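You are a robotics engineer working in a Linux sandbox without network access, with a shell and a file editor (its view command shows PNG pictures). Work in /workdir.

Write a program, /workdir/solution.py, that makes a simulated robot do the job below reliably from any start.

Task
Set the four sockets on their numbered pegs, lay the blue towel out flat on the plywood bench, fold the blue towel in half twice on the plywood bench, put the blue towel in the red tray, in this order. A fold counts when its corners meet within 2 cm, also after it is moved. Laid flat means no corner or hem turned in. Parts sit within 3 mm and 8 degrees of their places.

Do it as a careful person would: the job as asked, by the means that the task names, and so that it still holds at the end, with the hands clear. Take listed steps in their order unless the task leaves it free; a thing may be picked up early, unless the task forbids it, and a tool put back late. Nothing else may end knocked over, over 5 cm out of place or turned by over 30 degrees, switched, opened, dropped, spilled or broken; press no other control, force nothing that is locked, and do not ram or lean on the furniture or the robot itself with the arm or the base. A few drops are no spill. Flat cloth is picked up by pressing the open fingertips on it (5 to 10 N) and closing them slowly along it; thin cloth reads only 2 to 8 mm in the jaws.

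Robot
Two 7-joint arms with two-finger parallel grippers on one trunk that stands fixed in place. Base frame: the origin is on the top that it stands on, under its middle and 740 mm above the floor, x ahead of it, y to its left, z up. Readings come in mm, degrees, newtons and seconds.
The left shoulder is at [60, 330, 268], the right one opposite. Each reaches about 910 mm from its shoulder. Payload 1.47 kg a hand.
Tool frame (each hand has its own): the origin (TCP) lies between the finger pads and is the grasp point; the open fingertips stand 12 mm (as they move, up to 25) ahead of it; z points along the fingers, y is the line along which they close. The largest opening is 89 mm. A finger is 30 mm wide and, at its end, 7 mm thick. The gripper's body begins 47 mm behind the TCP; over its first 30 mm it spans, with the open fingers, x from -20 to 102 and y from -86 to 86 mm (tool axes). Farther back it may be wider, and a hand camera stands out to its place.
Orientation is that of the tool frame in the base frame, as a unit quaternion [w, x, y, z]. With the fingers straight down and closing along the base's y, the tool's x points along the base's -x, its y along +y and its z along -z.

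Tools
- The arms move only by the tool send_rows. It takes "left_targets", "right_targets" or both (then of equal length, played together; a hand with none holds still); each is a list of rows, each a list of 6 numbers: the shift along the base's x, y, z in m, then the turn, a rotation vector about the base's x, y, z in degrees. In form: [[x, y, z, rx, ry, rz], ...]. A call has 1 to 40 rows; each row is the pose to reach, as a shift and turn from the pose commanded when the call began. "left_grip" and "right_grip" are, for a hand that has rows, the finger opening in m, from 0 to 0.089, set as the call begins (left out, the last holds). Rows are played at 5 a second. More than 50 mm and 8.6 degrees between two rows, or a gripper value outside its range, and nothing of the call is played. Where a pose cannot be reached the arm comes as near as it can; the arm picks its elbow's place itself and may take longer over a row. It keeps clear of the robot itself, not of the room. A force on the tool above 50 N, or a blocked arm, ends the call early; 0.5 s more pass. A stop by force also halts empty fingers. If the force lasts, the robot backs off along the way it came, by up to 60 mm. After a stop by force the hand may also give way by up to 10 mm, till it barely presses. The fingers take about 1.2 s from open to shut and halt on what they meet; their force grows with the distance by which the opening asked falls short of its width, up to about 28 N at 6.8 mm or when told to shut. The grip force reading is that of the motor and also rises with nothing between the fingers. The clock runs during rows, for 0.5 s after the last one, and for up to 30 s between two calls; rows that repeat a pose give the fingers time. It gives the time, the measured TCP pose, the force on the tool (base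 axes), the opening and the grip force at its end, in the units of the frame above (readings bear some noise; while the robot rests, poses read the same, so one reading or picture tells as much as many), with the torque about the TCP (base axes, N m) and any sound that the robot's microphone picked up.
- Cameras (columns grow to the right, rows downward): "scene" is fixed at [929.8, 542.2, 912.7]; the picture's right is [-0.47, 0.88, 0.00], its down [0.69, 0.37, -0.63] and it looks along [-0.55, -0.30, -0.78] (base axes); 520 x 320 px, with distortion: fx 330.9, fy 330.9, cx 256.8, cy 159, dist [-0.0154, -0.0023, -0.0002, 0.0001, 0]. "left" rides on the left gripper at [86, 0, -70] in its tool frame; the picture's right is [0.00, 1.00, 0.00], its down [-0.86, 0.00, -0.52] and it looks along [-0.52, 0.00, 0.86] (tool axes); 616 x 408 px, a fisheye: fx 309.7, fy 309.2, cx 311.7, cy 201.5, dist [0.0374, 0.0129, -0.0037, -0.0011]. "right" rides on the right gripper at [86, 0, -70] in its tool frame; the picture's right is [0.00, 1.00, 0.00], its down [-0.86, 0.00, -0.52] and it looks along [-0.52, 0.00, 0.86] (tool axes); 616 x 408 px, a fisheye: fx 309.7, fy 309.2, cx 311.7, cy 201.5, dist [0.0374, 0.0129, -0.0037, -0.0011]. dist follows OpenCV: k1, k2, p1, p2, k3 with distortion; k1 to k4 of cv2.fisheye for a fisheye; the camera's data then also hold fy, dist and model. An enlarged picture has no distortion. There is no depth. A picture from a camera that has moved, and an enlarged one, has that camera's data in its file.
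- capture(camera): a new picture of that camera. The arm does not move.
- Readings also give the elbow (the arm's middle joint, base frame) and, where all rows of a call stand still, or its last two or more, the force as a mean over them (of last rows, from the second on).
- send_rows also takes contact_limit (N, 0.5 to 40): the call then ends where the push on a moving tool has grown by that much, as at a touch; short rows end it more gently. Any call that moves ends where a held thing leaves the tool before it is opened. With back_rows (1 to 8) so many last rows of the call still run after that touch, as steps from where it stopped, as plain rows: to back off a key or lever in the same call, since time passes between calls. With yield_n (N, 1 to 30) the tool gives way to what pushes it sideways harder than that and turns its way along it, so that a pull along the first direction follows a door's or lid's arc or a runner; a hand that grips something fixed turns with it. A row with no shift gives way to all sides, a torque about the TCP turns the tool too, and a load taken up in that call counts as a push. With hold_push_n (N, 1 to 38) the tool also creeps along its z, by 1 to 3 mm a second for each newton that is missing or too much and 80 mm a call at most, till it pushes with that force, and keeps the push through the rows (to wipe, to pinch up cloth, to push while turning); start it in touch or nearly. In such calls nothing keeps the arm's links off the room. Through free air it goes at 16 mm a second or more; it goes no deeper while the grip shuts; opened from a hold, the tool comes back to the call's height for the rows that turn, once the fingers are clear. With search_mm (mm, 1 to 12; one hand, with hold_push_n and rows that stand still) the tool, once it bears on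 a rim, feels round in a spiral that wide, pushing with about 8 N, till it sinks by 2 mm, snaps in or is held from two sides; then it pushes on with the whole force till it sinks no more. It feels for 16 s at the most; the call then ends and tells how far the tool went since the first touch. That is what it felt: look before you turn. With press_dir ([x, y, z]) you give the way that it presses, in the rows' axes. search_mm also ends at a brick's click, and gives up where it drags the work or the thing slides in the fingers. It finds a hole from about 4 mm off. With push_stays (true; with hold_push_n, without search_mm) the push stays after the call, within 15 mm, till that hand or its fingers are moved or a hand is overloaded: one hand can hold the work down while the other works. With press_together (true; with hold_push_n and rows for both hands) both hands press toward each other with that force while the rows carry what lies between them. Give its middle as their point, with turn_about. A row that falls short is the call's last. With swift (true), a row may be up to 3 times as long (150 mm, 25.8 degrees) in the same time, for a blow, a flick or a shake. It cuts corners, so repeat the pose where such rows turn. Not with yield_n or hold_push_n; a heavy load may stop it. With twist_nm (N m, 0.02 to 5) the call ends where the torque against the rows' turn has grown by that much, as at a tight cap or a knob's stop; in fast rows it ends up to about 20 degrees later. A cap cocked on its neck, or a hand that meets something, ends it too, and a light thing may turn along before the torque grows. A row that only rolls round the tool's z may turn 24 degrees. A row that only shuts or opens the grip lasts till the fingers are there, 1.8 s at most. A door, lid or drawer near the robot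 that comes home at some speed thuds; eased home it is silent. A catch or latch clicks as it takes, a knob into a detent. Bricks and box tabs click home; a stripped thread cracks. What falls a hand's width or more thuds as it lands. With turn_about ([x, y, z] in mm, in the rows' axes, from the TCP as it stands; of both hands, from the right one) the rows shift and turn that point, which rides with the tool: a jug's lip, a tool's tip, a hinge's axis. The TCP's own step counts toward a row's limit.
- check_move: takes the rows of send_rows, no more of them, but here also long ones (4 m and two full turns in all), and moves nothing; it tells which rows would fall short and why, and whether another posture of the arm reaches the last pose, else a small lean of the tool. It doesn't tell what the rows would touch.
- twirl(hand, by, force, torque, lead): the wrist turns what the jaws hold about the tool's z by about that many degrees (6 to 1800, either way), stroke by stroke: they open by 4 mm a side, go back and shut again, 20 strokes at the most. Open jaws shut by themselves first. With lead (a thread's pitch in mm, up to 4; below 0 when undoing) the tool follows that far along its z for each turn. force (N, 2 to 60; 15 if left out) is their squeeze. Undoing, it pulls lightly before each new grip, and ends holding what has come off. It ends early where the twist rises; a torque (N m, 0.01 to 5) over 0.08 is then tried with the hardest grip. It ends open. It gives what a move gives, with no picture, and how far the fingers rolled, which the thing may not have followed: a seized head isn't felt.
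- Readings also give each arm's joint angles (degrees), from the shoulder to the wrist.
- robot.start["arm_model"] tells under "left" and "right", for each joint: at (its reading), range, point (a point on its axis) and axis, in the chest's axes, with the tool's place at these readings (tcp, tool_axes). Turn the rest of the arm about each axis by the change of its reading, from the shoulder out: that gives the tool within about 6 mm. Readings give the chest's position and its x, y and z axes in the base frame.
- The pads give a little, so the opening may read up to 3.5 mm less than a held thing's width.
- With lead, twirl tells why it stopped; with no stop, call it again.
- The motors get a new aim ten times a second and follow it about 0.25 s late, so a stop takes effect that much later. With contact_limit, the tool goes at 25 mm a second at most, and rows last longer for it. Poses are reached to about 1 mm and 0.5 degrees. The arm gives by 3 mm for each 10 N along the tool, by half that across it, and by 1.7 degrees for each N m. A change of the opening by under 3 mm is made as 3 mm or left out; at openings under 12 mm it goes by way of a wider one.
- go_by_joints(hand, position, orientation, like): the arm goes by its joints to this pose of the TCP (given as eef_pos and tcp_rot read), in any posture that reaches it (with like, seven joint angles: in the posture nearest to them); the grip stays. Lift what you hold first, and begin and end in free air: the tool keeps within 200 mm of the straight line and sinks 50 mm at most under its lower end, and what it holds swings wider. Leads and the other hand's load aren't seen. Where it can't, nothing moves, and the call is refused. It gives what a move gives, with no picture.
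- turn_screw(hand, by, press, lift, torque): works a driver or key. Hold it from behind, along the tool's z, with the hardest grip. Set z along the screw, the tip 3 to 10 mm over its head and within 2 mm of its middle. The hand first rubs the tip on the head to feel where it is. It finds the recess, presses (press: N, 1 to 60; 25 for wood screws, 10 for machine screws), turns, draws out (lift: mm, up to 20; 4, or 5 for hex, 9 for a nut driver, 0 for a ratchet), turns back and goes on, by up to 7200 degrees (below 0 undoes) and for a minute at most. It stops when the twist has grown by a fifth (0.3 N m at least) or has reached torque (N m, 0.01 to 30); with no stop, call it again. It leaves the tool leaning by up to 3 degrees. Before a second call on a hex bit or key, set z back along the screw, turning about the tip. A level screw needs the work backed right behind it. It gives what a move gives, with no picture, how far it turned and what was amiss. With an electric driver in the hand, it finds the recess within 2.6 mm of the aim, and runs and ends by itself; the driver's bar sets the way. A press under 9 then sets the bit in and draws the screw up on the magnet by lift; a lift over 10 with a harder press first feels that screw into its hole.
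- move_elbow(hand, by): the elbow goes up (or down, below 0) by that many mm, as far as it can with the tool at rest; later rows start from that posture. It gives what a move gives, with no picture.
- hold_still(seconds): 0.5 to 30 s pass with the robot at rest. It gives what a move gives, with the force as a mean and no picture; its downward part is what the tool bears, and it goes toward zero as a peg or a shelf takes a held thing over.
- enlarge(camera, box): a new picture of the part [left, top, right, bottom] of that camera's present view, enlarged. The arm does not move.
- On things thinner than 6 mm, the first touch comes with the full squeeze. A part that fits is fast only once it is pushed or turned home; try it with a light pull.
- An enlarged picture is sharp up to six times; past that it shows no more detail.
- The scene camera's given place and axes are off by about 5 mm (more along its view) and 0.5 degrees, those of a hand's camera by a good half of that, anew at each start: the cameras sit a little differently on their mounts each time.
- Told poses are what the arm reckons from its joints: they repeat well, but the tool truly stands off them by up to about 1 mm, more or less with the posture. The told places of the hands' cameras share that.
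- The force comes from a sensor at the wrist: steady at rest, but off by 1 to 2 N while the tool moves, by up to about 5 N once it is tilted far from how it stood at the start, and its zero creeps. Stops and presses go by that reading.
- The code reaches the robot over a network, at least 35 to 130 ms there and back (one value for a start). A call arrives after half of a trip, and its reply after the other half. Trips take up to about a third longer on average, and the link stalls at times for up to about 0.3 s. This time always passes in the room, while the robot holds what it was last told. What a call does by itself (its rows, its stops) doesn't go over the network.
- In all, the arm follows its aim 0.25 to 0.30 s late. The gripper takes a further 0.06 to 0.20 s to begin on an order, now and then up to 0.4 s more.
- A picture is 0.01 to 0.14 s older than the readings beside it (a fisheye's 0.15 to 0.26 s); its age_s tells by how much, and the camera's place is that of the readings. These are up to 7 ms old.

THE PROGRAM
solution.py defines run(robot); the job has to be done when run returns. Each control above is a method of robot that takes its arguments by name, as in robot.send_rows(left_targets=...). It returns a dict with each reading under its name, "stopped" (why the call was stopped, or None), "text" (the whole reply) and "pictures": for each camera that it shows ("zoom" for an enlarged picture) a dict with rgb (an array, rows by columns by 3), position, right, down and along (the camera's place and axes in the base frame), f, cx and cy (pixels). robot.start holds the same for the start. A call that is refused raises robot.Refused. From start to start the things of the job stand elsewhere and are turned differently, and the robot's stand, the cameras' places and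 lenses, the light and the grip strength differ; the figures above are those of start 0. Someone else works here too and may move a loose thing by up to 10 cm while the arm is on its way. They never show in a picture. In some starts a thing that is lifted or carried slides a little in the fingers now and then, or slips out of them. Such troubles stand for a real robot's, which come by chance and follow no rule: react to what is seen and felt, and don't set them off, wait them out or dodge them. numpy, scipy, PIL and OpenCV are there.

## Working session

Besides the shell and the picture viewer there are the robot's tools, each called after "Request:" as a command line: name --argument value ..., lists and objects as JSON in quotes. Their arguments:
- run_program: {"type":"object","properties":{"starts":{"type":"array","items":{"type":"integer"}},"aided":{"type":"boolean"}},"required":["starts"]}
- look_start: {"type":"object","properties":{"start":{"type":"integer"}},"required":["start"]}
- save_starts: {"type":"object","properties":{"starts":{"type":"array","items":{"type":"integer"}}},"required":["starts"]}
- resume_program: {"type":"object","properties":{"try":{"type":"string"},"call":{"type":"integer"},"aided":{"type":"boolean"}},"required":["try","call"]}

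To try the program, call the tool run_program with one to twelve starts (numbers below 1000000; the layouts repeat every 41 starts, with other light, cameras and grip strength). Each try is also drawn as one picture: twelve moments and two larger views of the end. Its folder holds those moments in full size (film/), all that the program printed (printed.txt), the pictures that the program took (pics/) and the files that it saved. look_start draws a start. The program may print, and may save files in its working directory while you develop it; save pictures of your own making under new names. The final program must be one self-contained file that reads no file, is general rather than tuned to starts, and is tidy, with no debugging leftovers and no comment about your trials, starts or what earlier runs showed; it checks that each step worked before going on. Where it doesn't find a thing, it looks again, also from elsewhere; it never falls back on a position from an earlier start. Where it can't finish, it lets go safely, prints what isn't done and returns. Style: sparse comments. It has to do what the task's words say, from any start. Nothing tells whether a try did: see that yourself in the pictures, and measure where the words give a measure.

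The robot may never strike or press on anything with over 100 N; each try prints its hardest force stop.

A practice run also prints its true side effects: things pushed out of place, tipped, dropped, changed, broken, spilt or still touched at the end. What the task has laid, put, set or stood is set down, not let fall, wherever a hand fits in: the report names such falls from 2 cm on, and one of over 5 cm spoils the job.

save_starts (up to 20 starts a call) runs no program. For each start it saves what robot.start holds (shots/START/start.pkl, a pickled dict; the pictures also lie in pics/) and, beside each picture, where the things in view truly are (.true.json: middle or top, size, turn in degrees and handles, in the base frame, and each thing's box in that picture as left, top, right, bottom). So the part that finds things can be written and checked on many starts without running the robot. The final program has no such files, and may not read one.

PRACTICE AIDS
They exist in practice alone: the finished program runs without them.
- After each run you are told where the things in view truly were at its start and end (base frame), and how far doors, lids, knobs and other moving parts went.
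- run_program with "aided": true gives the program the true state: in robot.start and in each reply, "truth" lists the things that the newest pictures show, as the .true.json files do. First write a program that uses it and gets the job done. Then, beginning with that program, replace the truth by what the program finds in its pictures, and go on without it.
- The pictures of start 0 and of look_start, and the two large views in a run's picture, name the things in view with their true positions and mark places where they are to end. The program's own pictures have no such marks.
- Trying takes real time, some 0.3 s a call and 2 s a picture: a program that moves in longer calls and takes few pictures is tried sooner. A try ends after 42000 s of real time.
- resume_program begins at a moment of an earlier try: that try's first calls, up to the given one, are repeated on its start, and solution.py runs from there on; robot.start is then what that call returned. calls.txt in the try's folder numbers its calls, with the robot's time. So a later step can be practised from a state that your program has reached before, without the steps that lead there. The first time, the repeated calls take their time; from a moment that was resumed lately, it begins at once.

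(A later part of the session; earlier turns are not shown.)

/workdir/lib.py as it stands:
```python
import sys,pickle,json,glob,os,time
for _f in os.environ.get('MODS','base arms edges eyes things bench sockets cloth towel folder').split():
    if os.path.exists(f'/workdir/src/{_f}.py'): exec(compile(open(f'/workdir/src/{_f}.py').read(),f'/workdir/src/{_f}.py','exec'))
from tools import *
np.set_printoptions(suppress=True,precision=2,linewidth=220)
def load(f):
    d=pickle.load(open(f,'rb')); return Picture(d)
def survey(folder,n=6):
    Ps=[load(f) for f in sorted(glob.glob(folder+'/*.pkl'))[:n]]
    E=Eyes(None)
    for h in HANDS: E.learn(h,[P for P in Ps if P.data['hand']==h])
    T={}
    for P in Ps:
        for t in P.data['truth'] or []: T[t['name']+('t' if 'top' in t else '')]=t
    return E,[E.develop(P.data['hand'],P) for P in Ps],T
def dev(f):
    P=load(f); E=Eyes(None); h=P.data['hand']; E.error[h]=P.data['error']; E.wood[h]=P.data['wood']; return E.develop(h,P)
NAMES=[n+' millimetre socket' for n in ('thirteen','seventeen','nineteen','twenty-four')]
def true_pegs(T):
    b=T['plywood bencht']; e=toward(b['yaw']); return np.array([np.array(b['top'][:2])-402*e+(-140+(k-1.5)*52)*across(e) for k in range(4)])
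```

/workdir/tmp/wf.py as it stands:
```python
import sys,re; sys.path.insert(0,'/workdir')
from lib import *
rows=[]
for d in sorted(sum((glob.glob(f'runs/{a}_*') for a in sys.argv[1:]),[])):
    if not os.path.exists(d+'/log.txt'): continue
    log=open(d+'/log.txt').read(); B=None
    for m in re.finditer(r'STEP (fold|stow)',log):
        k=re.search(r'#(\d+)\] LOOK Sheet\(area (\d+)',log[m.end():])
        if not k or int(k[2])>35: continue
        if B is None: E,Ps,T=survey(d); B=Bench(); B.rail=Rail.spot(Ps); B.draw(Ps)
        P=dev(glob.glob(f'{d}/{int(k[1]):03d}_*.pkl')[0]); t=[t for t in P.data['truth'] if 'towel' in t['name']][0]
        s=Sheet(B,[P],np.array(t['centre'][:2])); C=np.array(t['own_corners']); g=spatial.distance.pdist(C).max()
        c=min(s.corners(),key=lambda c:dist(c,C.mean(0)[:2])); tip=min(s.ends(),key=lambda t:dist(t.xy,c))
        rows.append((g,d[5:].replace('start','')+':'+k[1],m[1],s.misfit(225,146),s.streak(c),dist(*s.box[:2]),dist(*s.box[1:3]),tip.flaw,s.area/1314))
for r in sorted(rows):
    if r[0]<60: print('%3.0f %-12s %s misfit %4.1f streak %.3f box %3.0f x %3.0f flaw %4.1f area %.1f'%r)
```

```bash
cd /workdir; python3 sum.py 133; python3 tmp/wf.py 133
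```

```text
133_start130 S@151 #28:25% GM M M unpinch #52:94%/f3.9 spread unpinch #55:97%/f1.6 spread unpinch #58:95%/f2.3 flatten #60:96%/f1.4 spread unpinch #63:100%/f0.5 fold #67:26%/m7/g[21,10,8,27,8,19] stow #71:26%/m6/g[11,15,15,14,5,11] DONE END 810.1
133_start131 S@128 #27:22% GM unpinch #43:91%/f3.5 spread unpinch #46:94%/f2.3 flatten #48:96%/f1.2 spread unpinch #51:98%/f0.8 smooth #52:95%/f0.6 fold #56:25%/m6/g[14,14,9,20,7,7] stow #60:26%/m5/g[17,21,25,16,9,9] DONE END 684.4
133_start132 S@145 #27:24% GM M unpinch #54:98%/f0.6 smooth #55:98%/f0.5 fold #59:25%/m5/g[4,9,17,10,12,16] GM unpinch #69:97%/f0.8 fold #73:26%/m5/g[8,5,10,10,6,13] stow !end late! END 919.3
133_start133 S@193 #30:24% GM M unpinch #44:93%/f3.6 spread unpinch #47:99%/f0.7 fold #51:26%/m7/g[11,11,19,7,9,11] stow #55:26%/m5/g[15,11,15,13,5,7] Gcatch !no corner was caught! !end late! END 960.6
133_start134 S@121 #27:24% GM M unpinch #41:96%/f4.1 spread unpinch #44:98%/f2.4 spread unpinch #47:96%/f2.5 spread unpinch #50:96%/f2.8 flatten #52:95%/f2.6 GM M M unpinch !end late! END 856.8
133_start135 S@138 #27:26% GM M unpinch #55:98%/f0.8 smooth #56:98%/f0.6 fold #60:26%/m6/g[9,4,11,12,12,10] stow #64:25%/m6/g[5,8,6,10,9,2] DONE END 614.0
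133_start136 S@142 #34:25% GM M M M M M !no corner lies open! Gcatch !a move was cut short: right hand out of reach, a! GM unpinch #74:75% spread !a move was cut short: stopped in row 6 (right ha! #77:18% GM unpinch !end late! END 941.3
133_start137 S@148 #27:25% GM unpinch #37:97%/f0.7 smooth #38:96%/f0.6 fold #42:26%/m5/g[6,7,9,13,11,11] stow #46:26%/m5/g[10,5,9,9,5,6] DONE END 531.3
133_start138 S@123 #27:26% GM M unpinch #41:98%/f1.2 flatten #43:98%/f0.7 smooth #44:97%/f0.6 fold #48:25%/m3/g[9,3,2,12,4,11] stow #52:26%/m5/g[5,5,9,15,13,13] DONE END 591.2
133_start139 S@168 #35:25% GM unpinch #45:96%/f1.1 spread unpinch #48:98%/f1.6 flatten #50:98%/f1.3 spread !T slipped! GM M unpinch #72:98%/f0.8 fold #76:25%/m5/g[8,8,6,11,7,12] stow !end late! END 851.5
133_start140 S@130 #28:24% GM M unpinch #48:76% spread unpinch #51:97%/f1.8 spread unpinch #54:98%/f1.6 spread unpinch #57:98%/f1.5 GM M M M M unpinch !end late! END 968.9
133_start141 S@186 #34:25% GM unpinch #47:98%/f0.6 smooth #48:96%/f0.6 fold #52:26%/m4/g[7,3,7,6,4,5] stow #56:25%/m3/g[11,5,13,4,9,3] DONE END 591.0
  7 133_141:52   fold misfit  3.8 streak 0.032 box 232 x 151 flaw  3.4 area 25.6
 10 133_135:64   stow misfit  5.1 streak 0.031 box 231 x 149 flaw  4.9 area 25.3
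 10 133_137:46   stow misfit  4.4 streak 0.034 box 230 x 151 flaw  5.1 area 25.5
 12 133_135:60   fold misfit  5.8 streak 0.025 box 233 x 150 flaw  8.5 area 25.6
 12 133_139:76   fold misfit  5.4 streak 0.030 box 232 x 147 flaw  7.7 area 25.3
 12 133_138:48   fold misfit  3.7 streak 0.022 box 231 x 149 flaw  3.6 area 25.3
 13 133_141:56   stow misfit  3.4 streak 0.028 box 231 x 149 flaw  3.4 area 25.2
 13 133_132:73   fold misfit  5.5 streak 0.023 box 234 x 148 flaw  6.8 area 25.5
 13 133_137:42   fold misfit  4.8 streak 0.030 box 231 x 149 flaw  6.8 area 25.5
 15 133_130:71   stow misfit  6.9 streak 0.038 box 234 x 151 flaw 10.2 area 25.8
 15 133_138:52   stow misfit  5.2 streak 0.045 box 235 x 149 flaw  6.0 area 25.5
 15 133_133:55   stow misfit  5.1 streak 0.034 box 233 x 154 flaw  6.3 area 26.0
 17 133_132:59   fold misfit  4.9 streak 0.066 box 233 x 150 flaw  4.5 area 25.3
 19 133_133:51   fold misfit  6.3 streak 0.031 box 237 x 151 flaw  5.6 area 25.7
 20 133_131:56   fold misfit  5.8 streak 0.026 box 236 x 149 flaw  8.4 area 25.5
 25 133_131:60   stow misfit  5.4 streak 0.046 box 234 x 153 flaw  9.8 area 25.9
 27 133_130:67   fold misfit  6.2 streak 0.042 box 236 x 152 flaw  6.8 area 25.7
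```

```bash
cd /workdir; cat src/towel.py
```

```text
HOVER, LOW, HIGH = 150.0, 280.0, 860.0
HELD, LAYER = 1.25, 1.1
# Turning a half over: angle, share of the way, height. Kept low, so that the fold only rolls on and no slack is left.
TURN = ((35, 0.05, 35), (70, 0.15, 60), (105, 0.32, 75), (135, 0.52, 72), (160, 0.75, 50), (180, 1, 12))
PINCH, PLUCK, STROKE, PUSH = 36.0, 50.0, 55.0, 80.0
INSET, JUT, DIAGONAL = 14.0, 28.0, heading((SHORT, LONG))


def on_tips(xy, z, yaw, lean=(0.0, 0.0)):
    """The pose that has the shut fingertips at this place."""
    p = pose(xy, z, yaw, lean)
    p[:3] += swing(p[4:]).apply(24 * UP)
    return p


def on_lower_tip(xy, z, opening, yaw, lean):
    p = pose(xy, z, yaw, lean)
    rot = tool_rot(p)
    p[:3] += rot.apply([0, np.sign(rot.apply([0, 1, 0])[2]) * opening / 2, -fingertip(opening)])
    return p


def tips_of(p):
    return p[:3] - swing(p[4:]).apply(24 * UP)


def shifted(p, by):
    return p + np.r_[by, 0, 0, 0, 0]


def turned(v, angle):
    return toward(angle) @ [v, across(v)]


def beside(point, yaw, lean, back):
    """Camera down, the fingers toward this point from where yaw heads."""
    return pose(point[:2] + back * toward(yaw), point[2], yaw, -lean * toward(yaw))


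class Spot:
    """A place to take hold, the heading along which the jaws close there, and that in which the cloth runs off.

    From a closer view, update tells where the place has got to."""

    def __init__(self, xy, closing, inward=0.0, update=None, opening=PINCH, corner=False):
        self.xy, self.closing, self.inward = xy, closing, inward
        self.update, self.opening, self.corner = update, opening, corner
        self.caught = corner and update is None

    @classmethod
    def on_corner(cls, sheet, tip, inset=38, opening=PINCH):
        xy = tip.xy + inset * tip.inward
        return cls(xy, heading(tip.inward), heading(tip.inward), lambda seen: xy + sheet.slide(seen, xy), opening, True)

    @classmethod
    def mid_hem(cls, sheet, ends, opposite):
        inward = unit((opposite - ends).sum(0))
        xy = sheet.nearest(ends.mean(0)) + INSET * inward
        return cls(xy, heading(inward) + 90, heading(inward), lambda seen: xy + sheet.slide(seen, xy, *ends))

    @classmethod
    def anywhere(cls, xy, closing):
        def update(seen):
            if seen.depth(xy) < 8:
                raise Trouble("the towel does not lie as expected")
            return xy

        return cls(xy, closing, closing, update, PLUCK)


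class Bite:
    """A hold by the faces on what juts out over the bench's edge; the lower fingertip gets as near to its aim as it can."""

    def __init__(self, aim, edge, inward, opening, yaw, lean):
        self.opening, self.attitude = opening, (yaw, lean)
        low = 13 - opening * toward(np.linalg.norm(lean))[1]
        p = on_lower_tip(aim, low, opening, yaw, lean)
        points = p[:3] + tool_rot(p).apply(hand_points(opening))
        self.short = ((points[points[:, 2] < 6, :2] - edge) @ inward).max() + 4
        self.tip = aim - max(0, self.short + 3) * inward
        # The finger comes in close to the bench and rises outward, along the arc of the drooping cloth.
        arc = aim - self.short * inward - self.tip
        self.way = [on_lower_tip(self.tip - back * unit(lean) + share * arc, z, opening, yaw, lean) for back, share, z in (
            (60, 1, 70), (60, 1, low), (0, 1, low), (0, 1, 0.75 * low), (0, 0.3, 0.45 * low), (0, 0, 0.15 * low), (0, 0, 4))]

    def closed_to(self, opening):
        return on_lower_tip(self.tip, 5, opening, *self.attitude)


class Packet:
    """The twice folded towel: its middle, and the ways along its hem and its side from where the four corners meet."""

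    def __init__(self, middle, hem, side):
        self.middle, self.axes = middle, np.array([hem, side])
        self.corner = middle - [SHORT / 4, LONG / 4] @ self.axes
        self.sense = np.sign(across(hem) @ side)

    def way(self, slant):
        return toward(slant) @ self.axes

    def moved(self, middle, turn):
        return Packet(middle, *(turned(v, turn) for v in self.axes))

    def cover(self):
        return self.middle + Grid((0, 0), (SHORT / 4, LONG / 4), SHORT / 8).points()[..., :2] @ self.axes


class Landing:
    """Where the middle of a held line ends, its heading and its way of travel.

    The descent tells how far back and how high it goes till then; beyond is the room that the hands need after it."""

    def __init__(self, end, angle, n, descent, beyond=0):
        self.end, self.angle, self.n, self.descent, self.beyond = end, angle, n, descent, beyond

    def stations(self, span):
        return [(self.end - back * self.n, self.angle, span, z) for back, z in self.descent]


class Overhang(Landing):
    """The doubled towel, drawn in over the bench's edge so that no corner hooks under, till one pair of corners juts out.

    There a hand can take both layers by their faces. The other, the keeper, still holds that end of the fold."""

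    def __init__(self, edge, inward, skew, keeper):
        n, hang = toward(heading(inward) - skew), LONG / 2 - 12
        self.edge, self.inward, self.skew, self.sense = edge, inward, skew, np.sign(skew)
        self.keeper, self.out = keeper, -self.sense * across(n)
        self.near = edge - (41 + abs(skew) / 6) * inward
        self.far = self.near - SHORT * self.out
        start, angle = hang + 115, 90 + wrap(heading(self.out) + (-90 if keeper == "left" else 90))
        super().__init__((self.near + self.far) / 2 + (hang - 3) * n, angle, n,
                         [(start, hang + 22), (start, hang - 65), (160, 95), (65, 70), (0, 8)])
        self.holds = [self.end + s * (SHORT / 2 - INSET) * self.out for s in (1, -1)]

    def stations(self, span):
        """It sets out less askew, so that all corners hang beyond the edge."""
        stations, turn = super().stations(span), 1.2 * (self.skew - 20 * self.sense)
        shift = span / 2 * (self.out - toward(heading(self.out) + turn))
        return [(middle + shift, angle + turn, span, z) for middle, angle, _, z in stations[:2]] + stations[2:]

    def keeping(self, yaw, tilt):
        """The keeper's way when this half is turned over."""
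        a, b = self.holds[0], self.holds[1]
        return [on_tips(a + share * (b - a), z, yaw - self.sense * angle, -tilt * toward(angle)[1] * self.n) for angle, share, z in TURN]

    def taking(self, arms):
        """For each way of the other hand: cost, bite and way over."""
        for lean, slant, camera in itertools.product((58, 45), (10, -10, 30), (0, 180)):
            yaw = arms.easy_yaw(other(self.keeper), self.near, heading(self.n) + camera)
            attitudes = [(yaw + self.sense * (angle - 90) * (1 - slant / 90),
                          lean * turned(self.n, self.sense * slant * toward(angle)[1])) for angle, *_ in ((0,), *TURN)]
            bite = Bite(self.near + 19 * self.n - 15 * self.out, self.edge, self.inward, 88, *attitudes[0])
            if bite.short < 4:
                way = [(self.holds[1] - self.holds[0]) @ self.n - 2, (self.far + self.near - 2 * bite.tip) @ self.out + 9]
                over = [on_tips(bite.tip + share * np.dot(way, [self.n, self.out]), max(z, 19), *attitude)
                        for (_, share, z), attitude in zip(TURN, attitudes[1:])]
                yield (58 - lean) / 8 + abs(slant - 10) / 15 + max(0, bite.short + 10) / 2, bite, over


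class ClothHands:
    """Pinching, hanging and laying, with the choice of where."""

    def __init__(self, worker):
        self.worker, self.arms, self.eyes, self.bench = worker, worker.arms, worker.eyes, worker.bench
        self.holding = {}
        self.spoilt = []

    def map_room(self, tray):
        def inside(mask):
            return (ndimage.distance_transform_edt(mask) - ndimage.distance_transform_edt(~mask)) * bench.grid.step

        bench = self.bench
        xy = bench.grid.points()[..., :2]
        bench.relief = np.maximum(WALL_TOP * ndimage.binary_dilation(bench.wall), RIM_TOP * (abs(tray.gap(xy) + 2) < 9))
        free = ~bench.wall & (tray.gap(xy) > 0) & (bench.rail.gap(xy) > 0) & (np.linalg.norm(xy, axis=2) > 55)
        for hand in HANDS:
            free &= np.linalg.norm(xy - self.arms.shoulder[hand][:2], axis=2) > 68
        self.room, self.clear, self.void = inside(free & bench.top), inside(free), inside(free & ~bench.top)
        cells = xy[::4, ::4][self.room[::4, ::4] > 10]
        self.cells = cells[self.awkward("left", cells) + self.awkward("right", cells) < 40]
        self.centre = self.cells[np.argmin(self.cramped(self.cells, 250) / 20 + self.awkward_pair(
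            self.cells + [0, 230], self.cells - [0, 230]))]
        self.spot = self.cells[np.argmin(self.cramped(self.cells, 220) + (((self.cells - [300, 0]) / 14) ** 2).sum(1))]

    def cramped(self, xy, margin):
        return (np.maximum(0, margin - self.bench.lookup(self.room, xy)) / 10) ** 2

    def hemmed_in(self, xy, margin):
        """As cramped, but beyond the bench's edge there is room."""
        return (np.maximum(0, margin - self.bench.lookup(self.clear, xy)) / 10) ** 2

    def awkward(self, hand, xy):
        """A quick guess at the strain of working at these places."""
        own, apart = (np.linalg.norm(xy - self.arms.shoulder[h][:2], axis=-1) for h in (hand, other(hand)))
        return ((np.maximum(0, 300 - own) / 45) ** 2 + (np.maximum(0, own - 540) / 55) ** 2
                + (np.maximum(0, 300 - apart) / 30) ** 2 + (np.maximum(0, 130 - xy[..., 0]) / 30) ** 2)

    def awkward_pair(self, a, b):
        sine = (a - b)[..., 1] / np.linalg.norm(a - b, axis=-1)
        return np.minimum(self.awkward("left", a) + self.awkward("right", b) + 2 * (1 - sine) ** 4,
                          self.awkward("left", b) + self.awkward("right", a) + 2 * (1 + sine) ** 4)

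    def aloft(self, hand, xy, z, yaw, tilt=(0.0, 0.0)):
        """The fingertips at this place, leaning no more than the arm's length demands."""
        out = self.arms.outward(hand, xy)
        sense = 1 if self.arms.stretch(hand, on_tips(xy, z, yaw)) > 400 else -1
        for lean in range(0, 64, 3):
            p = on_tips(xy, max(z, 7 + lean / 4), yaw, sense * lean * out + tilt)
            if min(190, 125 + z) < self.arms.stretch(hand, p) < 610:
                break
        return p

    def toil(self, hand, p, opening=PINCH):
        """The strain of a pose; without bound where the hand would touch something other than the bench."""
        points = p[:3] + tool_rot(p).apply(hand_points(opening))
        height = self.bench.height(points[:, :2], margin=6, cloth=0)
        return math.inf if ((height > 0) & (points[:, 2] < height + 5)).any() else self.arms.strain(hand, p)

    def worst(self, hand, poses):
        return max(self.toil(hand, p) for p in poses)

    def pinches(self, hand, spot, stroke=0):
        """Cost and pose of each way for this hand to take hold there, or to stroke this far outward."""
        options = []
        for turn, pitch in itertools.product((0, -180, 180), (0, -12, -24, 12, 24)):
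            yaw = self.arms.easy_yaw(hand, spot.xy, spot.closing + 90, 180) + turn
            p = on_tips(spot.xy + np.sign(pitch) * 8 * toward(yaw), abs(pitch) / 4, yaw, pitch * toward(yaw))
            cost = max(self.toil(hand, shifted(p, -out * toward(spot.inward)), spot.opening) for out in {0, stroke})
            cost += abs(pitch) / (4 if spot.opening > PLUCK else 15) + 5 * sum(dist(p, old) < 14 for old in self.spoilt)
            options.append((cost, p))
        return cheapest(options)

    def singles(self, hands, spot, cost=0.0, stroke=0):
        return [(cost + more, {hand: (p, spot)}) for hand in hands for more, p in self.pinches(hand, spot, stroke)]

    def pairings(self, left, right):
        crossing = 2 * (1 - unit(left.xy - right.xy)[1]) ** 4
        for (cost, p), (more, q) in itertools.product(self.pinches("left", left), self.pinches("right", right)):
            gap = min(hand_gap(p, q), hand_gap(on_tips(left.xy, 0, p[3]), on_tips(right.xy, 0, q[3])))
            if gap > 16 and crossing < 8.5:
                yield cost + more + crossing + (max(0, 45 - gap) / 16) ** 2, {"left": (p, left), "right": (q, right)}

    def pairs(self, a, b):
        return [*self.pairings(a, b), *self.pairings(b, a)]

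    def hover(self, p):
        return raised(p, HOVER - p[2])

    def approach(self, grips):
        """Brings the hands, one after the other, over their pinches if the way down is open."""
        arms = self.arms
        for order in itertools.permutations(grips):
            ways = {hand: [arms.aim[hand]] for hand in grips}
            for hand in order:
                for p in arms.way(hand, self.hover(grips[hand][0]), TRAVEL):
                    for h in grips:
                        ways[h].append(p if h == hand else ways[h][-1])
            if arms.possible({h: ways[h] + [grips[h][0]] for h in grips}):
                for hand in order:
                    p, spot = grips[hand]
                    arms.move(hand, *arms.way(hand, self.hover(p), TRAVEL), grip=spot.opening)
                return True
        return False

    def reach(self, options):
        """Approaches the cheapest option that works; each is a cost and, hand by hand, a pose and its spot."""
        for (_, grips), afresh in itertools.product(cheapest(options, 12), (False, True)):
            for hand in HANDS:
                if hand not in self.holding and (afresh or hand not in grips or self.arms.astray(hand)):
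                    self.worker.park(hand)
            if self.approach(grips):
                return grips
        raise Trouble("the towel is out of reach")

    def glance(self, hand):
        return Sheet(self.bench, [self.eyes.look(hand)], self.arms.aim[hand], half=300, step=1.0)

    def take(self, options):
        """Both hands look before either touches, and they close together, so that neither pulls the other's place away."""
        grips, poses = self.reach(options), {}
        self.spoilt += [p for p, _ in grips.values()]
        for hand, (p, spot) in grips.items():
            poses[hand] = shifted(p, spot.update(self.glance(hand)) - spot.xy)
        self.arms.follow({hand: [self.hover(p), raised(p, 30)] for hand, p in poses.items()})
        for hand, (_, spot) in grips.items():
            self.holding[hand] = spot
            if spot.opening == PLUCK and self.pluck(hand, poses[hand]):
                del poses[hand]
        self.pinch(poses)
        if min(map(self.arms.width, grips)) < HELD:
            raise Trouble("the pinch is empty")
        del self.spoilt[-len(grips):]
        return grips

    def touch(self, hand, p):
        halt = self.arms.attempt({hand: [raised(p, -5)]}, contact_limit=4)
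        if not halt or "reach" in halt:
            raise Trouble("the fingers met nothing")

    def pluck(self, hand, p):
        """Takes a fold that stands up. Tells whether there was one."""
        self.arms.move(hand, raised(p, 22))
        self.arms.grip(hand, 0)
        return self.arms.width(hand) > HELD
< truncated lines 306-391 >
...NDS:
            arms.lift_elbow(hand)
        self.tauten(longest)

    def tauten(self, longest):
        arms, (middle, angle, _) = self.arms, self.line()
        taut = self.abreast([(middle, angle, longest, tips_of(arms.aim["left"])[2])], self.turns())

        def tension():
            return (arms.force("right") - arms.force("left"))[:2] @ toward(angle) / 2

        slack = tension()
        for _ in range(4):
            if not arms.attempt(taut, contact_limit=2.2) or tension() > slack + 1.3:
                break
        self.check_hold()
        return self.line()[2]

    def check_hold(self):
        if min(self.arms.width(hand) for hand in self.holding) < 1:
            raise Trouble("the towel slipped")

    def descent(self, hang, drag, last, dipping):
        """How far short of its end and how high the held edge goes while a hanging sheet is laid."""
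        start = hang + drag + 45
        if dipping:
            return [(start, hang + 22), (start, hang - 70), (170, 115), (65, 70), (0, last)]
        taut = [(hang * u ** 2 + drag * (0.6 * u ** 3 + 0.4 * u), hang * u) for u in (0.85, 0.65, 0.45, 0.25)]
        return [(start, hang + 22), *taut, (0, last)]

    def lay_places(self, shape, full_drag, sides, onward, last):
        """Where to lay a hanging sheet, best drawn in over the bench's edge; shape is its outline along and behind the held line."""
        cover = np.linspace(np.linspace(shape[0], shape[1], 5), np.linspace(shape[3], shape[2], 5), 6).reshape(-1, 2)
        hang, span = cover[:, 1].max(), self.line()[2]
        for angle, side, drag in itertools.product(range(0, 181, 10), sides, (full_drag, 5)):
            e = toward(angle)
            n = side * across(e)

            def place(s, t):
                return self.cells + s * e - t * n

            cost = np.max([self.cramped(place(s, t), 40) + 3 * self.hemmed_in(place(s, t), 25)
                           + self.hemmed_in(place(s, t + drag), 10) / 3 for s, t in cover], 0)
            cost[cost > 70] = math.inf
            for back, weight in ((0, 1), (hang + drag + 45, 0.15)):
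                cost += weight * (self.awkward("left", place(span / 2, back)) + self.awkward("right", place(-span / 2, back)))
            dipping = np.min([self.bench.lookup(self.void, place(s, hang + drag + 45)) for s, _ in shape], 0) > 35
            cost += 2 * (1 - e[1]) ** 4 + onward(place) + (full_drag - drag) / 20 - 5 * dipping * (len(sides) == 1)
            for _ in range(2):
                best = int(np.argmin(cost))
                yield cost[best], Landing(self.cells[best], angle, n, self.descent(hang, drag, last, dipping[best]), 35)
                cost = cost + 99 * (np.linalg.norm(self.cells - self.cells[best], axis=1) < 35)

    def lay(self, places):
        """Draws what hangs between the hands down on the bench, at the cheapest of these landings that works."""
        arms, turns = self.arms, self.turns()
        middle, angle, span = self.line()
        options = []
        for cost, place in cheapest(places, 50):
            down = place.stations(span - 3)
            over = [(middle + s * (down[0][0] - middle), angle + s * (down[0][1] - angle), *down[0][2:]) for s in (0.25, 0.5, 0.75, 1)]
            over, down = self.abreast(over, turns), self.abreast(down, turns)
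            cost += sum(self.worst(hand, way + [shifted(way[-1], place.beyond * place.n)]) for hand, way in down.items())
            options.append((cost + abs(place.angle - angle) / 60, place, over, down))
        for _, place, over, down in cheapest(options):
            if arms.possible({hand: [*over[hand], shifted(way[0], -20 * place.n), *way] for hand, way in down.items()}):
                arms.follow(over, speed=140)
                arms.wait(0.5)
                self.check_hold()
                arms.follow(down, speed=110)
                return place
        raise Trouble("there is no room for the towel")

    def release(self, hands, aside=(0, 0)):
        hands = list(hands)
        for hand in hands:
            del self.holding[hand]
        self.arms.grip(hands, 30)
        self.arms.attempt({hand: [raised(shifted(self.arms.aim[hand], aside), z) for z in (3, 100)] for hand in hands})

    def unpinch(self, n):
        """Lands the two held corners tip outward, draws them taut and opens the pinches while pressing."""
        arms, line = self.arms, toward(self.line()[1])

        def moved(*steps):
            return {hand: [raised(shifted(arms.aim[hand], out * self.worker.side(hand) * line + on * n), up)
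                           for out, on, up in steps] for hand in HANDS}

        arms.follow(moved((-10, -3, -13), (-17, -5, -21), (-3, 13, -21)), speed=60)
        for hand in HANDS:
            arms.attempt({hand: [raised(arms.aim[hand], -12)]}, contact_limit=4)
        self.holding = {}
        arms.send(moved(*[(0, 0, -2.4)] * 4), {hand: 40 for hand in HANDS})
        arms.attempt(moved((14, 14, 0)), speed=60)
        arms.attempt(moved((0, 0, 100)))

    def bite(self, hand, bite, layers):
        """The lower finger stays in place while the jaws shut."""
        arms = self.arms
        arms.move(hand, *bite.way[:2], grip=bite.opening)
        if not arms.attempt({hand: bite.way[2:]}, contact_limit=6):
            for opening in np.arange(0, bite.opening, 22)[::-1]:
                arms.send({hand: [bite.closed_to(opening)]}, {hand: opening})
        if not LAYER * (layers - 0.6) < arms.width(hand) < 20:
            arms.grip(hand, 40)
            arms.attempt({hand: [shifted(arms.aim[hand], -60 * unit(bite.attitude[1])), bite.way[0]]})
            raise Trouble("the corners were missed")
        self.holding[hand] = Spot(bite.tip, 0)

    def slip_out(self, hand):
        """Lets go of a bite and draws the fingers off it."""
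        arms, p = self.arms, self.arms.aim[hand]
        del self.holding[hand]
        p = on_lower_tip(tips_of(p), max(20, tips_of(p)[2]), 12, p[3], p[4:])
        arms.send({hand: [p]}, {hand: 12})
        arms.move(hand, raised(shifted(p, -50 * unit(p[4:])), 12), speed=60)
        arms.withdraw(hand, HOVER)

    def turn_over(self, place):
        """Takes the jutting corners from below and above, and with both hands turns their half over onto the other."""
        arms, keeper, hand = self.arms, place.keeper, other(place.keeper)
        options = cheapest((cost + self.worst(hand, bite.way + over), bite, over) for cost, bite, over in place.taking(arms))
        for (_, bite, over), tilt in itertools.product(options, (35, 15, 0)):
            keeping = place.keeping(arms.aim[keeper][3], tilt)
            if arms.possible({hand: bite.way + over, keeper: [arms.aim[keeper]] * len(bite.way) + keeping}):
                break
        else:
            raise Trouble("the corners are out of reach")
        self.bite(hand, bite, 2)
        arms.follow({hand: over, keeper: keeping}, speed=100)
        self.check_hold()
        self.release([keeper])  # First, since the side between the hands is taut and springs toward the one that holds.
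        self.slip_out(hand)

    def carryings(self, hand, packet, bite, tray):
        """Cost, goal, way up and way down for each way to hang the packet by its corners and draw it down into the tray."""
        arms, (yaw, lean), hold = self.arms, bite.attitude, packet.axes @ (bite.tip - packet.corner)
        slant, hang = heading(packet.axes @ lean), dist(hold, (SHORT / 2, LONG / 2))

        def stance(packet, back, z, yaw, lean):
            """The higher the hand, the more nearly plumb is the packet's diagonal."""
            share, askew = np.clip((z - 30) / (hang - 30), 0, 1), DIAGONAL - slant
            xy = packet.corner + hold @ packet.axes + back * packet.way(DIAGONAL)
            return self.aloft(hand, xy, z, yaw + share * packet.sense * askew,
                              (1 - share) * lean * packet.way(slant) + share * askew * packet.way(DIAGONAL - 90))

        up = [stance(packet, share * hang, z, yaw, np.linalg.norm(lean)) for share, z in ((0.05, 85), (0.3, 185), (0.8, hang + 60))]
        # Drawn in over the rim, the lowest corner cannot turn under.
        descent = (hang + 80, hang + 60), (hang + 80, hang), (hang + 55, hang - 65), (hang - 50, hang - 95), (70, 80), (0, 28)
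        for side, sense, lean in itertools.product((toward(tray.yaw), -toward(tray.yaw)), (1, -1), (50, 38)):
            axes = sense * across(side), side
            goal = Packet(tray.middle + 16 * toward(slant) @ axes, *axes)
            last = arms.easy_yaw(hand, tray.middle, heading(packet.axes @ toward(yaw) @ axes))
            down = [stance(goal, back, z, last, lean) for back, z in descent]
            cost = self.worst(hand, [down[0], down[-1]]) / 2 + min(30, self.worst(hand, down)) / 5 + abs(last - yaw) / 60
            # It hangs hollow toward its underside, and lands true only with that side up.
            yield cost + dist(down[-1][4:], 50 * goal.way(slant)) / 3 + 100 * (goal.sense == packet.sense), goal, up, down

    def way_round(self, hand, goal):
        """The hand's lean turns with it."""
        p = self.arms.aim[hand]
        a, b, turn = tips_of(p), tips_of(goal), goal[3] - p[3]
        return [on_tips(a + s * (b - a), b[2], p[3] + s * turn, turned((1 - s) * p[4:] + s * turned(goal[4:], -turn), s * turn))
                for s in np.linspace(0, 1, 7)[1:]]

    def dangle(self, hand, z=HIGH, turn=0):
        """Lets the towel hang from level fingers, high over the open bench."""
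        way = turn - 80 * self.worker.side(hand)
        return on_tips(self.spot, z, way, 95 * toward(way))

    def find_tail(self, hand, tip):
        """Goes round the hanging towel's lower end, camera down. Gives nothing if that is out of view."""
        arms, views = self.arms, []
        yaws = self.worker.side(hand) * np.array([97, 67, 37]) - np.clip(tip[1], -40, 40) / 5
        for yaw in yaws[::1 if abs(arms.aim[hand][3]) > 55 else -1]:
            arms.attempt({hand: [beside(tip - 28 * UP, yaw, 60, 160)]}, grips={hand: OPEN})
            sights = low_points(self.eyes.look(hand), tip[:2])
            if sights:
                views.append(sights)
                tail = Tail(views, tip)
                tip = np.clip(tail.tip, at(self.spot - 130, LOW), at(self.spot + 130, LOW + 170))
            elif not views:
                break
        return tail if len(views) > 1 and dist(tail.tip, tip) < 1 else None

    def close_on(self, hand, tail, opening):
        """Comes up from below, the pads as nearly along the corner's plane as may be. Tells whether it holds."""
        arms, options = self.arms, []
        for yaw in self.worker.side(hand) * np.arange(20, 101, 5):
            way = [beside(tail.hold - 45 * UP, yaw, 85, 130), beside(tail.hold - 45 * UP, yaw, 108, 60), beside(tail.hold, yaw, 108, 5)]
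            askew = abs(wrap(yaw - tail.plane, 180))
            if askew < 33 and dist(beside(tail.hold, yaw, 0, 377)[:2], arms.shoulder[hand][:2]) > 250:
                options.append((askew ** 2 + (abs(yaw) - 55) ** 2 / 5, way))
        for _, way in cheapest(options):
            if arms.possible({hand: way}):
                arms.move(hand, *way[:2], grip=opening)
                arms.move(hand, way[2], speed=90)
                arms.grip(hand, 0)
                if arms.width(hand) > HELD:
                    self.holding[hand] = Spot(tail.hold, 0, corner=True)
                    return True
                arms.move(hand, way[0], grip=OPEN)
                break
        return False

    def catch(self, hand, opening):
        """Hangs the towel up and takes its lowest corner flat between the other hand's pads, which leaves no crease."""
        arms, free = self.arms, other(hand)
        heights = iter((HIGH, 760, 660, HIGH) if self.holding[hand].corner else (670, 590, 760, 510, HIGH))
        z, turns, tip = next(heights), [0], at(self.spot, LOW + 50)
        if arms.astray(free) or dist(arms.aim[free][:2], self.spot) < 150 or arms.aim[free][2] < 280:
            self.worker.park(free)
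        if arms.aim[hand][2] < 200:
            arms.move(hand, arms.here(hand, z=200))
        for _ in range(9):
            if len(turns) > 1 or dist(arms.aim[hand], self.dangle(hand, z, turns[0])) > 1:
                arms.move(hand, *(self.dangle(hand, z, turn) for turn in turns), speed=200)
                arms.wait(1)
            self.check_hold()
            tail, turn = self.find_tail(free, tip), turns[-1]
            if not tail:
                z, turns, tip = next(heights, None), [turn], at(self.spot, LOW + 50)
                arms.attempt({free: [beside(tip, 60 * self.worker.side(free), 60, 220)]})
                if z is None:
                    break
            elif tail.doubt < 3.5 and self.close_on(free, tail, opening):
                return
            else:
                askew = 55 * self.worker.side(free) - tail.plane
                more = min((t - turn for t in range(-45, 46, 5) if abs(t - turn) > 18), key=lambda t: abs(wrap(askew - t, 180)))
                turns = np.linspace(turn, turn + more, 5)
                tip = at(self.spot, 0) + Rotation.from_euler("z", more, degrees=True).apply(tail.tip - at(self.spot, 0))
        self.let_go()
        raise Trouble("no corner was caught")

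    def level(self, upper):
        """Brings both holds side by side, fingers down, by turning the line between them. Tells how long that was."""
        arms, lower, side = self.arms, other(upper), self.worker.side(upper)
        length = dist(arms.aim[upper][:3], arms.aim[lower][:3])
        radius = max(85, 0.4 * length)
        half = radius * toward(90 * side)
        arms.follow({upper: [pose(self.spot + 0.8 * half, 340 + radius, 0, 45 * toward(-50 * side)), pose(self.spot + half, 340, 90 * side)],
                     lower: [beside(at(self.spot - 0.7 * half, 340), -75 * side, 55, 0), pose(self.spot - half, 340, -90 * side)]}, speed=200)
        self.check_hold()
        return length

    def keep_one(self):
        """After a mishap: lets go with all but one hand that is worth going on with, and names it."""
        arms = self.arms
        aloft = [hand for hand, spot in self.holding.items() if arms.width(hand) > 1 and (arms.pos(hand)[2] > 90 or spot.caught)]
        for hand in [hand for hand in self.holding if hand not in aloft[:1]]:
            self.release([hand])
        return aloft[0] if aloft else None

    def let_go(self):
        """Puts down whatever is still held, in the open."""
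        arms, hand = self.arms, self.keep_one()
        if hand and arms.pos(hand)[2] > 90:
            way = unit(self.centre - arms.shoulder[other(hand)][:2])
            arms.attempt({hand: [self.aloft(hand, self.centre + t * way, z, arms.azimuth(hand, self.centre))
                                 for t, z in ((-60, 520), (70, 40))]}, speed=200)
        if hand:
            self.release([hand])
        for hand in HANDS:
            arms.withdraw(hand, HOVER)
```

```bash
cd /workdir; cat src/cloth.py src/main.py; cat t.sh mk.sh; cat exp/full.py
```

```text
LONG, SHORT = 450.0, 292.0
TRAY = np.array([310.0, 240.0])


class Tip:
    """A corner of an outline, from the stretch of outline round it."""

    def __init__(self, line, index):
        self.xy = line[index]
        self.ways = [line.take(index + sense * np.arange(240), 0, mode="wrap") for sense in (1, -1)]
        arms = [way[4:31] for way in self.ways]
        self.sides = [unit(arm[-8:].mean(0) - arm[:8].mean(0)) for arm in arms]
        self.inward = unit(self.sides[0] + self.sides[1])
        self.angle = (heading(self.sides[1]) - heading(self.sides[0])) % 360
        self.flaw = abs(self.angle - 90) / 4 + max(
            np.abs((arm - self.xy) @ across(side)).max() for arm, side in zip(arms, self.sides))


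class Hem:
    """One side of a square corner, as far as it is seen to run straight."""

    def __init__(self, tip, side):
        self.tip, self.way = tip, tip.ways[side]
        k = 25
        while k < 228 and unit(self.way[k + 10] - self.way[k]) @ unit(self.way[k] - tip.xy) > 0.87:
            k += 1
        self.along, self.free = unit(self.way[k] - tip.xy), dist(self.way[k + 3], tip.xy)
        self.inside = across(self.along) * (1 - 2 * side)

    def place(self, along, inside):
        return self.tip.xy + along * self.along + inside * self.inside

    def shadow(self, picture):
        """How plainly a dark line runs on where the hem leaves the outline, as it does over a lower layer."""
        along, inside = np.meshgrid(self.free + np.arange(6, 90, 1.5), np.arange(-13, 14), indexing="ij")
        points = np.dstack([self.place(along[..., None], inside[..., None]), np.full(along.shape, 3)])
        light = ndimage.gaussian_filter(np.log(picture.sample(points, picture.light.sum(2)) + 1), (3, 1.3))
        cloth = ndimage.minimum_filter(picture.sample(points, clothy(picture).astype(np.uint8)), 5)
        dip = np.clip((light[:, :-14] + light[:, 14:]) / 2 - light[:, 7:-7], -0.06, 0.06)
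        return (dip * cloth[:, :-14] * cloth[:, 14:]).mean(0).max()


class Sheet:
    """The towel's outline as seen from above, counter-clockwise in steps of 2 mm."""

    def __init__(self, bench, pictures, near, z=2.0, half=480, step=2.0):
        grid = Grid(near, half, step)
        points = grid.points(z)
        blue, best = np.zeros(grid.shape, np.float32), np.zeros(grid.shape)
        for picture in pictures:
            cloth = clothy(picture)
            clear = (cloth | woody(picture) | dyed(picture, 0)).astype(np.uint8)
            clear = cv2.morphologyEx(clear, cv2.MORPH_CLOSE, np.ones((7, 7)))
            clear[:235 if picture.model == "fisheye" else None] = 1
            weight = (picture.sample(points, clear.astype(np.float32)) > 0.99) / np.linalg.norm(points - picture.pos, axis=2)
            blue = np.where(weight > best, picture.sample(points, cloth.astype(np.float32)), blue)
            best = np.maximum(best, weight)
        mask = (blue > 0.5) & ~bench.lookup(bench.wall, points)
        mask = cv2.morphologyEx(mask.astype(np.uint8), cv2.MORPH_CLOSE, np.ones((3, 3)))
        contours = cv2.findContours(mask, cv2.RETR_EXTERNAL, cv2.CHAIN_APPROX_NONE)[0]
        contours = [c for c in contours if cv2.contourArea(c) * step ** 2 > 1200 and bench.lookup(bench.top, grid.xy(c)).any()]
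        if not contours:
            raise Trouble("the towel is not in sight")
        contour = max(contours, key=cv2.contourArea)[::-1, 0]
        self.picture, self.grid, self.unseen = pictures[-1], grid, ndimage.binary_dilation(best == 0, np.ones((5, 5)), border_value=1)
        self.hidden = grid.xy(contour[self.unseen[contour[:, 1], contour[:, 0]]])
        line = ndimage.gaussian_filter1d(grid.xy(contour), 1.0, axis=0, mode="wrap")
        line = np.r_[line, line[:1]]
        run = np.r_[0, np.cumsum(np.linalg.norm(np.diff(line, axis=0), axis=1))]
        self.line = np.column_stack([np.interp(np.arange(0, run[-1], 2), run, v) for v in line.T])
        self.polygon = self.line.astype(np.float32)
        self.area = cv2.contourArea(self.polygon)
        box = cv2.boxPoints(cv2.minAreaRect(self.polygon)).astype(float)
        self.box = box if dist(box[0], box[1]) > dist(box[1], box[2]) else np.roll(box, 1, 0)
        self.middle, self.axis = box.mean(0), unit(self.box[1] - self.box[0])

        a, b = (np.roll(self.line, k, 0) - self.line for k in (-14, 14))
        angles = (np.arctan2(b[:, 1], b[:, 0]) - np.arctan2(a[:, 1], a[:, 0])) % (2 * math.pi)
        sharp = (angles == ndimage.minimum_filter1d(angles, 21, mode="wrap")) & (angles < 2.45)
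        self.tips = [Tip(self.line, i) for i in np.flatnonzero(sharp)]

    def depth(self, xy):
        """How far inside the outline a point lies."""
        return cv2.pointPolygonTest(self.polygon, (float(xy[0]), float(xy[1])), True)

    def nearest(self, xy):
        return self.line[np.argmin(np.linalg.norm(self.line - xy, axis=1))]

    def slide(self, seen, *places):
        """By how much the outline round these places lies elsewhere in a later view."""
        near = (spatial.distance.cdist(self.line, places).min(1) < 70) & ~seen.grid.lookup(seen.unseen, self.line)
        if near.sum() < 10:
            raise Trouble("the towel does not lie as expected")
        points, tree = self.line[near], spatial.cKDTree(seen.line)
        shift = np.zeros(2)
        for _ in range(40):
            gaps, nearest = tree.query(points + shift)
            shift += np.average(seen.line[nearest] - points - shift, 0, 1 / (8 + gaps))
        if np.median(gaps) > 4 or np.linalg.norm(shift) > 30:
            raise Trouble("the towel does not lie as expected")
        return shift

    def hems(self, flaw, free):
        """Those that run from sound, plainly seen corners."""
        tips = [tip for tip in self.tips if tip.flaw < flaw and all(dist(tip.xy, xy) > 10 for xy in self.hidden)]
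        return [hem for hem in (Hem(tip, side) for tip in tips for side in (0, 1)) if hem.free > free]

    def covered(self, hem, picture):
        """Whether another hem crosses over this one."""
        return any(dist(h.place(h.free, 0), hem.place(hem.free, 0)) < 30 and h.shadow(picture) > max(0.012, hem.shadow(picture))
                   for h in self.hems(25, 25))

    def ends(self):
        """The tips that reach farthest into the corners of the outline's box; each two share a long side."""
        ways = [unit(unit(c - self.box[i - 1]) + unit(c - self.box[i - 3])) for i, c in enumerate(self.box)]
        return [Tip(self.line, np.argmax(self.line @ way)) for way in ways]

    def corners(self):
        return np.array([tip.xy for tip in self.ends()])

    def frame(self, length, width):
        """The corners of the rectangle of this size that fits best, minding stray corners little."""
        seen, weights = self.corners() @ [1, 1j], np.ones(4)
        ideal = (np.array([-1, 1, 1, -1]) * length + 1j * np.array([-1, -1, 1, 1]) * width) / 2
        for _ in range(20):
            shape = ideal - np.average(ideal, weights=weights)
            turn = (weights * seen * shape.conj()).sum()
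            fit = np.average(seen, weights=weights) + shape * turn / abs(turn)
            weights = 1 / (abs(fit - seen) + 4)
        return np.column_stack([fit.real, fit.imag])

    def misfit(self, length, width):
        """By how much the outline departs from a rectangle of this size."""
        frame = self.frame(length, width)
        local = (self.line - frame.mean(0)) @ np.array([unit(frame[1] - frame[0]), unit(frame[3] - frame[0])]).T
        rim = (abs(local) - [length / 2, width / 2]).max(1)
        return float(max(np.linalg.norm(frame - self.corners(), axis=1).max(), abs(rim).max()))

    def streak(self, xy):
        """How dark the darkest streak round this place is; ridges and stray hems show so."""
        points = np.array([p for p in Grid(xy, 100, 3).points(4).reshape(-1, 3) if dist(p[:2], xy) < 100 and self.depth(p) > 10])
        light = np.log1p(self.picture.sample(points[None], cv2.GaussianBlur(self.picture.light.sum(2), (0, 0), 2)))[0]
        return np.percentile(points @ np.linalg.lstsq(points, light, rcond=None)[0] - light, 97)

    def faults(self):
        """For each corner of the open towel, how far it is from lying flat: up to 1 passes."""
        corners = self.corners()
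        short = [LONG - 8, SHORT - 6] * 2 - np.linalg.norm(np.roll(corners, -1, 0) - corners, axis=1)
        rim = np.abs([cv2.pointPolygonTest(np.float32(corners), xy.tolist(), True) for xy in self.line])
        owners = spatial.distance.cdist(corners, self.line).argmin(0)
        flaws, dents, streaks = np.array([(tip.flaw, rim[owners == k].max(initial=0), self.streak(tip.xy))
                                          for k, tip in enumerate(self.ends())]).T
        return np.max([np.maximum(short, np.roll(short, 1)), dents, 1.2 * flaws], 0) / 13 + (flaws + dents) / 200 + streaks


class Sight:
    """The line of sight to a hanging corner, and the slopes of its two edges."""

    def __init__(self, picture, mask, tip):
        self.eye, self.ray = picture.pos, unit(tip - picture.pos)
        self.right = at(unit(across(self.ray)), 0)
        self.up = np.cross(self.ray, self.right)
        angles = np.radians(np.arange(-80, 81, 2))
        ring = tip + 22 * (np.outer(np.sin(angles), self.right) + np.outer(np.cos(angles), self.up))
        covered = angles[picture.sample(ring[None], mask)[0] > 0]
        self.slopes = covered[[0, -1]] if len(covered) else np.zeros(2)

    def short(self, tip):
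        """Seen edge on, a corner ends too soon."""
        return (self.eye - tip) @ self.up

    def misfit(self, tip):
        short = self.short(tip)
        return [(self.eye - tip) @ self.right / (2 + max(0, short) / 3), short / (9 if short > 0 else 1.5)]


def low_points(picture, near):
    """The lowest points of the towel that hangs near this place, seen from a little below."""
    blue = cv2.GaussianBlur(picture.tint @ np.float32([-1, 1]), (0, 0), 1)
    dark = -np.log((cv2.GaussianBlur(picture.light[..., 0], (0, 0), 0.7) + 3) / 100)
    likely = (blue + 0.4 * dark > 0.65) & (blue > 0.6)
    likely[240:, abs(np.arange(picture.w) - picture.c[0]) > 95] = False
    core = ndimage.binary_opening(likely & (blue > 0.8), np.ones((3, 3)))
    mask = ndimage.binary_dilation(core, iterations=60, mask=likely).astype(np.uint8)
    upright = Grid((0, picture.pos[2] + 135), (180, 130), 1).points()
    points = at(near, 0) + upright[..., :1] * at(across(unit(picture.pos[:2] - near)), 0) + upright[..., 1:2] * UP
    labels = ndimage.label(picture.sample(points, mask))[0]
    body = labels == 1 + np.argmax(np.bincount(labels.ravel(), minlength=2)[1:])
    if body.sum() < 500 or body[0].any():
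        return []
    bottom = np.where(body.any(0), body.argmax(0), 999)
    lows, count = ndimage.label((bottom == ndimage.minimum_filter1d(bottom, 31)) & (bottom < bottom.min() + 35))
    columns = [int(np.median(np.flatnonzero(lows == k + 1))) for k in range(count)]
    return [Sight(picture, mask, points[bottom[u], u]) for u in sorted(columns, key=lambda u: bottom[u])[:3]]


class Tail:
    """The square corner that best explains some sights: its tip, a point just inside it and the heading of its plane."""

    def __init__(self, views, near):
        def fit(sights):
            def misfit(tip):
                return np.r_[np.ravel([s.misfit(tip) for s in sights]), (tip[:2] - near[:2]) / 80]

            return optimize.least_squares(misfit, near, loss="soft_l1"), sights

        found, sights = min(map(fit, itertools.product(*views)), key=lambda f: f[0].cost + f[0].x[2] / 15)
        self.tip, self.doubt = found.x, found.cost
        tilts = range(-40, 41, 8)
        guesses = np.array(list(itertools.product(range(0, 180, 5), tilts, tilts, (29, 37, 45))))
        turns, half = Rotation.from_euler("ZXY", guesses[:, :3], degrees=True), np.radians(guesses[:, 3])
        hems = np.array([turns.apply(np.c_[side * np.sin(half), 0 * half, np.cos(half)]) for side in (1, -1)])
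        cost = (((guesses[:, 1:] - [0, 0, 45]) / [15, 15, 8]) ** 2).sum(1)
        for s in sights:
            slopes = np.sort(np.arctan2(hems @ s.right, hems @ s.up), axis=0).T
            errors = slopes - (s.slopes if s.short(self.tip) < 6 else slopes.mean(1, keepdims=True))
            cost += 3 * np.log1p((errors / 0.2) ** 2).sum(1)
        best = np.argmin(cost)
        self.plane, self.hold = guesses[best, 0], self.tip + 19 * unit(hems[:, best].sum(0))
        self.guess, self.cost = guesses[best], cost[best]


class Tray:
    """The rectangle that best parts red from plywood."""

    def __init__(self, pictures, near):
        grid = Grid(near, 360, 3)
        red = sum(p.sample(grid.points(24), dyed(p, 0).astype(np.float32) - woody(p)) for p in pictures)
        offsets = Grid((0, 0), 225, 3).points()[..., :2]
        best = -math.inf
        for yaw in range(0, 180, 2):
            self.middle, self.yaw = np.zeros(2), yaw
            gap = self.gap(offsets)
            score = cv2.filter2D(red, -1, -np.sign(gap) * np.where(abs(gap) < 20, 1, 0.2 * (gap < 0)))
            if score.max() > best:
                best, found = score.max(), (grid.xy(np.unravel_index(score.argmax(), score.shape)[::-1]), yaw)
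        self.middle, self.yaw = found
        self.sure = best > 1500

    def gap(self, xy):
        """How far outside the rim these points lie."""
        e = toward(self.yaw)
        return (abs((xy - self.middle) @ np.array([e, across(e)]).T) - TRAY / 2).max(-1)
def run(robot):
    worker = Worker(robot)
    steps = [("setting the sockets on their pegs", SocketSetter(worker).set_all),
             ("laying out, folding and stowing the towel", TowelFolder(worker).do_all)]
    try:
        while steps:
            steps[0][1]()
            del steps[0]
    except Trouble as trouble:
        print(f"Not done: {'; '.join(name for name, _ in steps)} ({trouble}).")
    for hand in HANDS:
        with contextlib.suppress(Trouble):
            worker.park(hand)
#!/bin/bash
cd /workdir; ./b.sh src/cloth.py src/towel.py src/folder.py src/dbg.py src/dbg2.py "$@"
cd /workdir/tmp && python3 -c "import sys; sys.path.insert(0, '/workdir'); import solution" && echo built
#!/bin/bash
# usage: mk.sh file...  (concatenate into solution.py)
cd /workdir
: > solution.py
for f in "$@"; do cat $f >> solution.py; printf '\n\n' >> solution.py; done
python3 -m py_compile solution.py
TMAX = 850
def run(robot):
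    W = Worker(robot)
    try:
        SocketSetter(W).set_all()
        log(f"[{W.arms.now['t']} #{_n[0]}] STEP sockets done")
        TowelFolder(W).do_all()
        log("STEP DONE")
    except (Trouble, SystemError) as e:
        log("TROUBLE end", e); print("TROUBLE", e)
    log("END", W.arms.now["t"])
```

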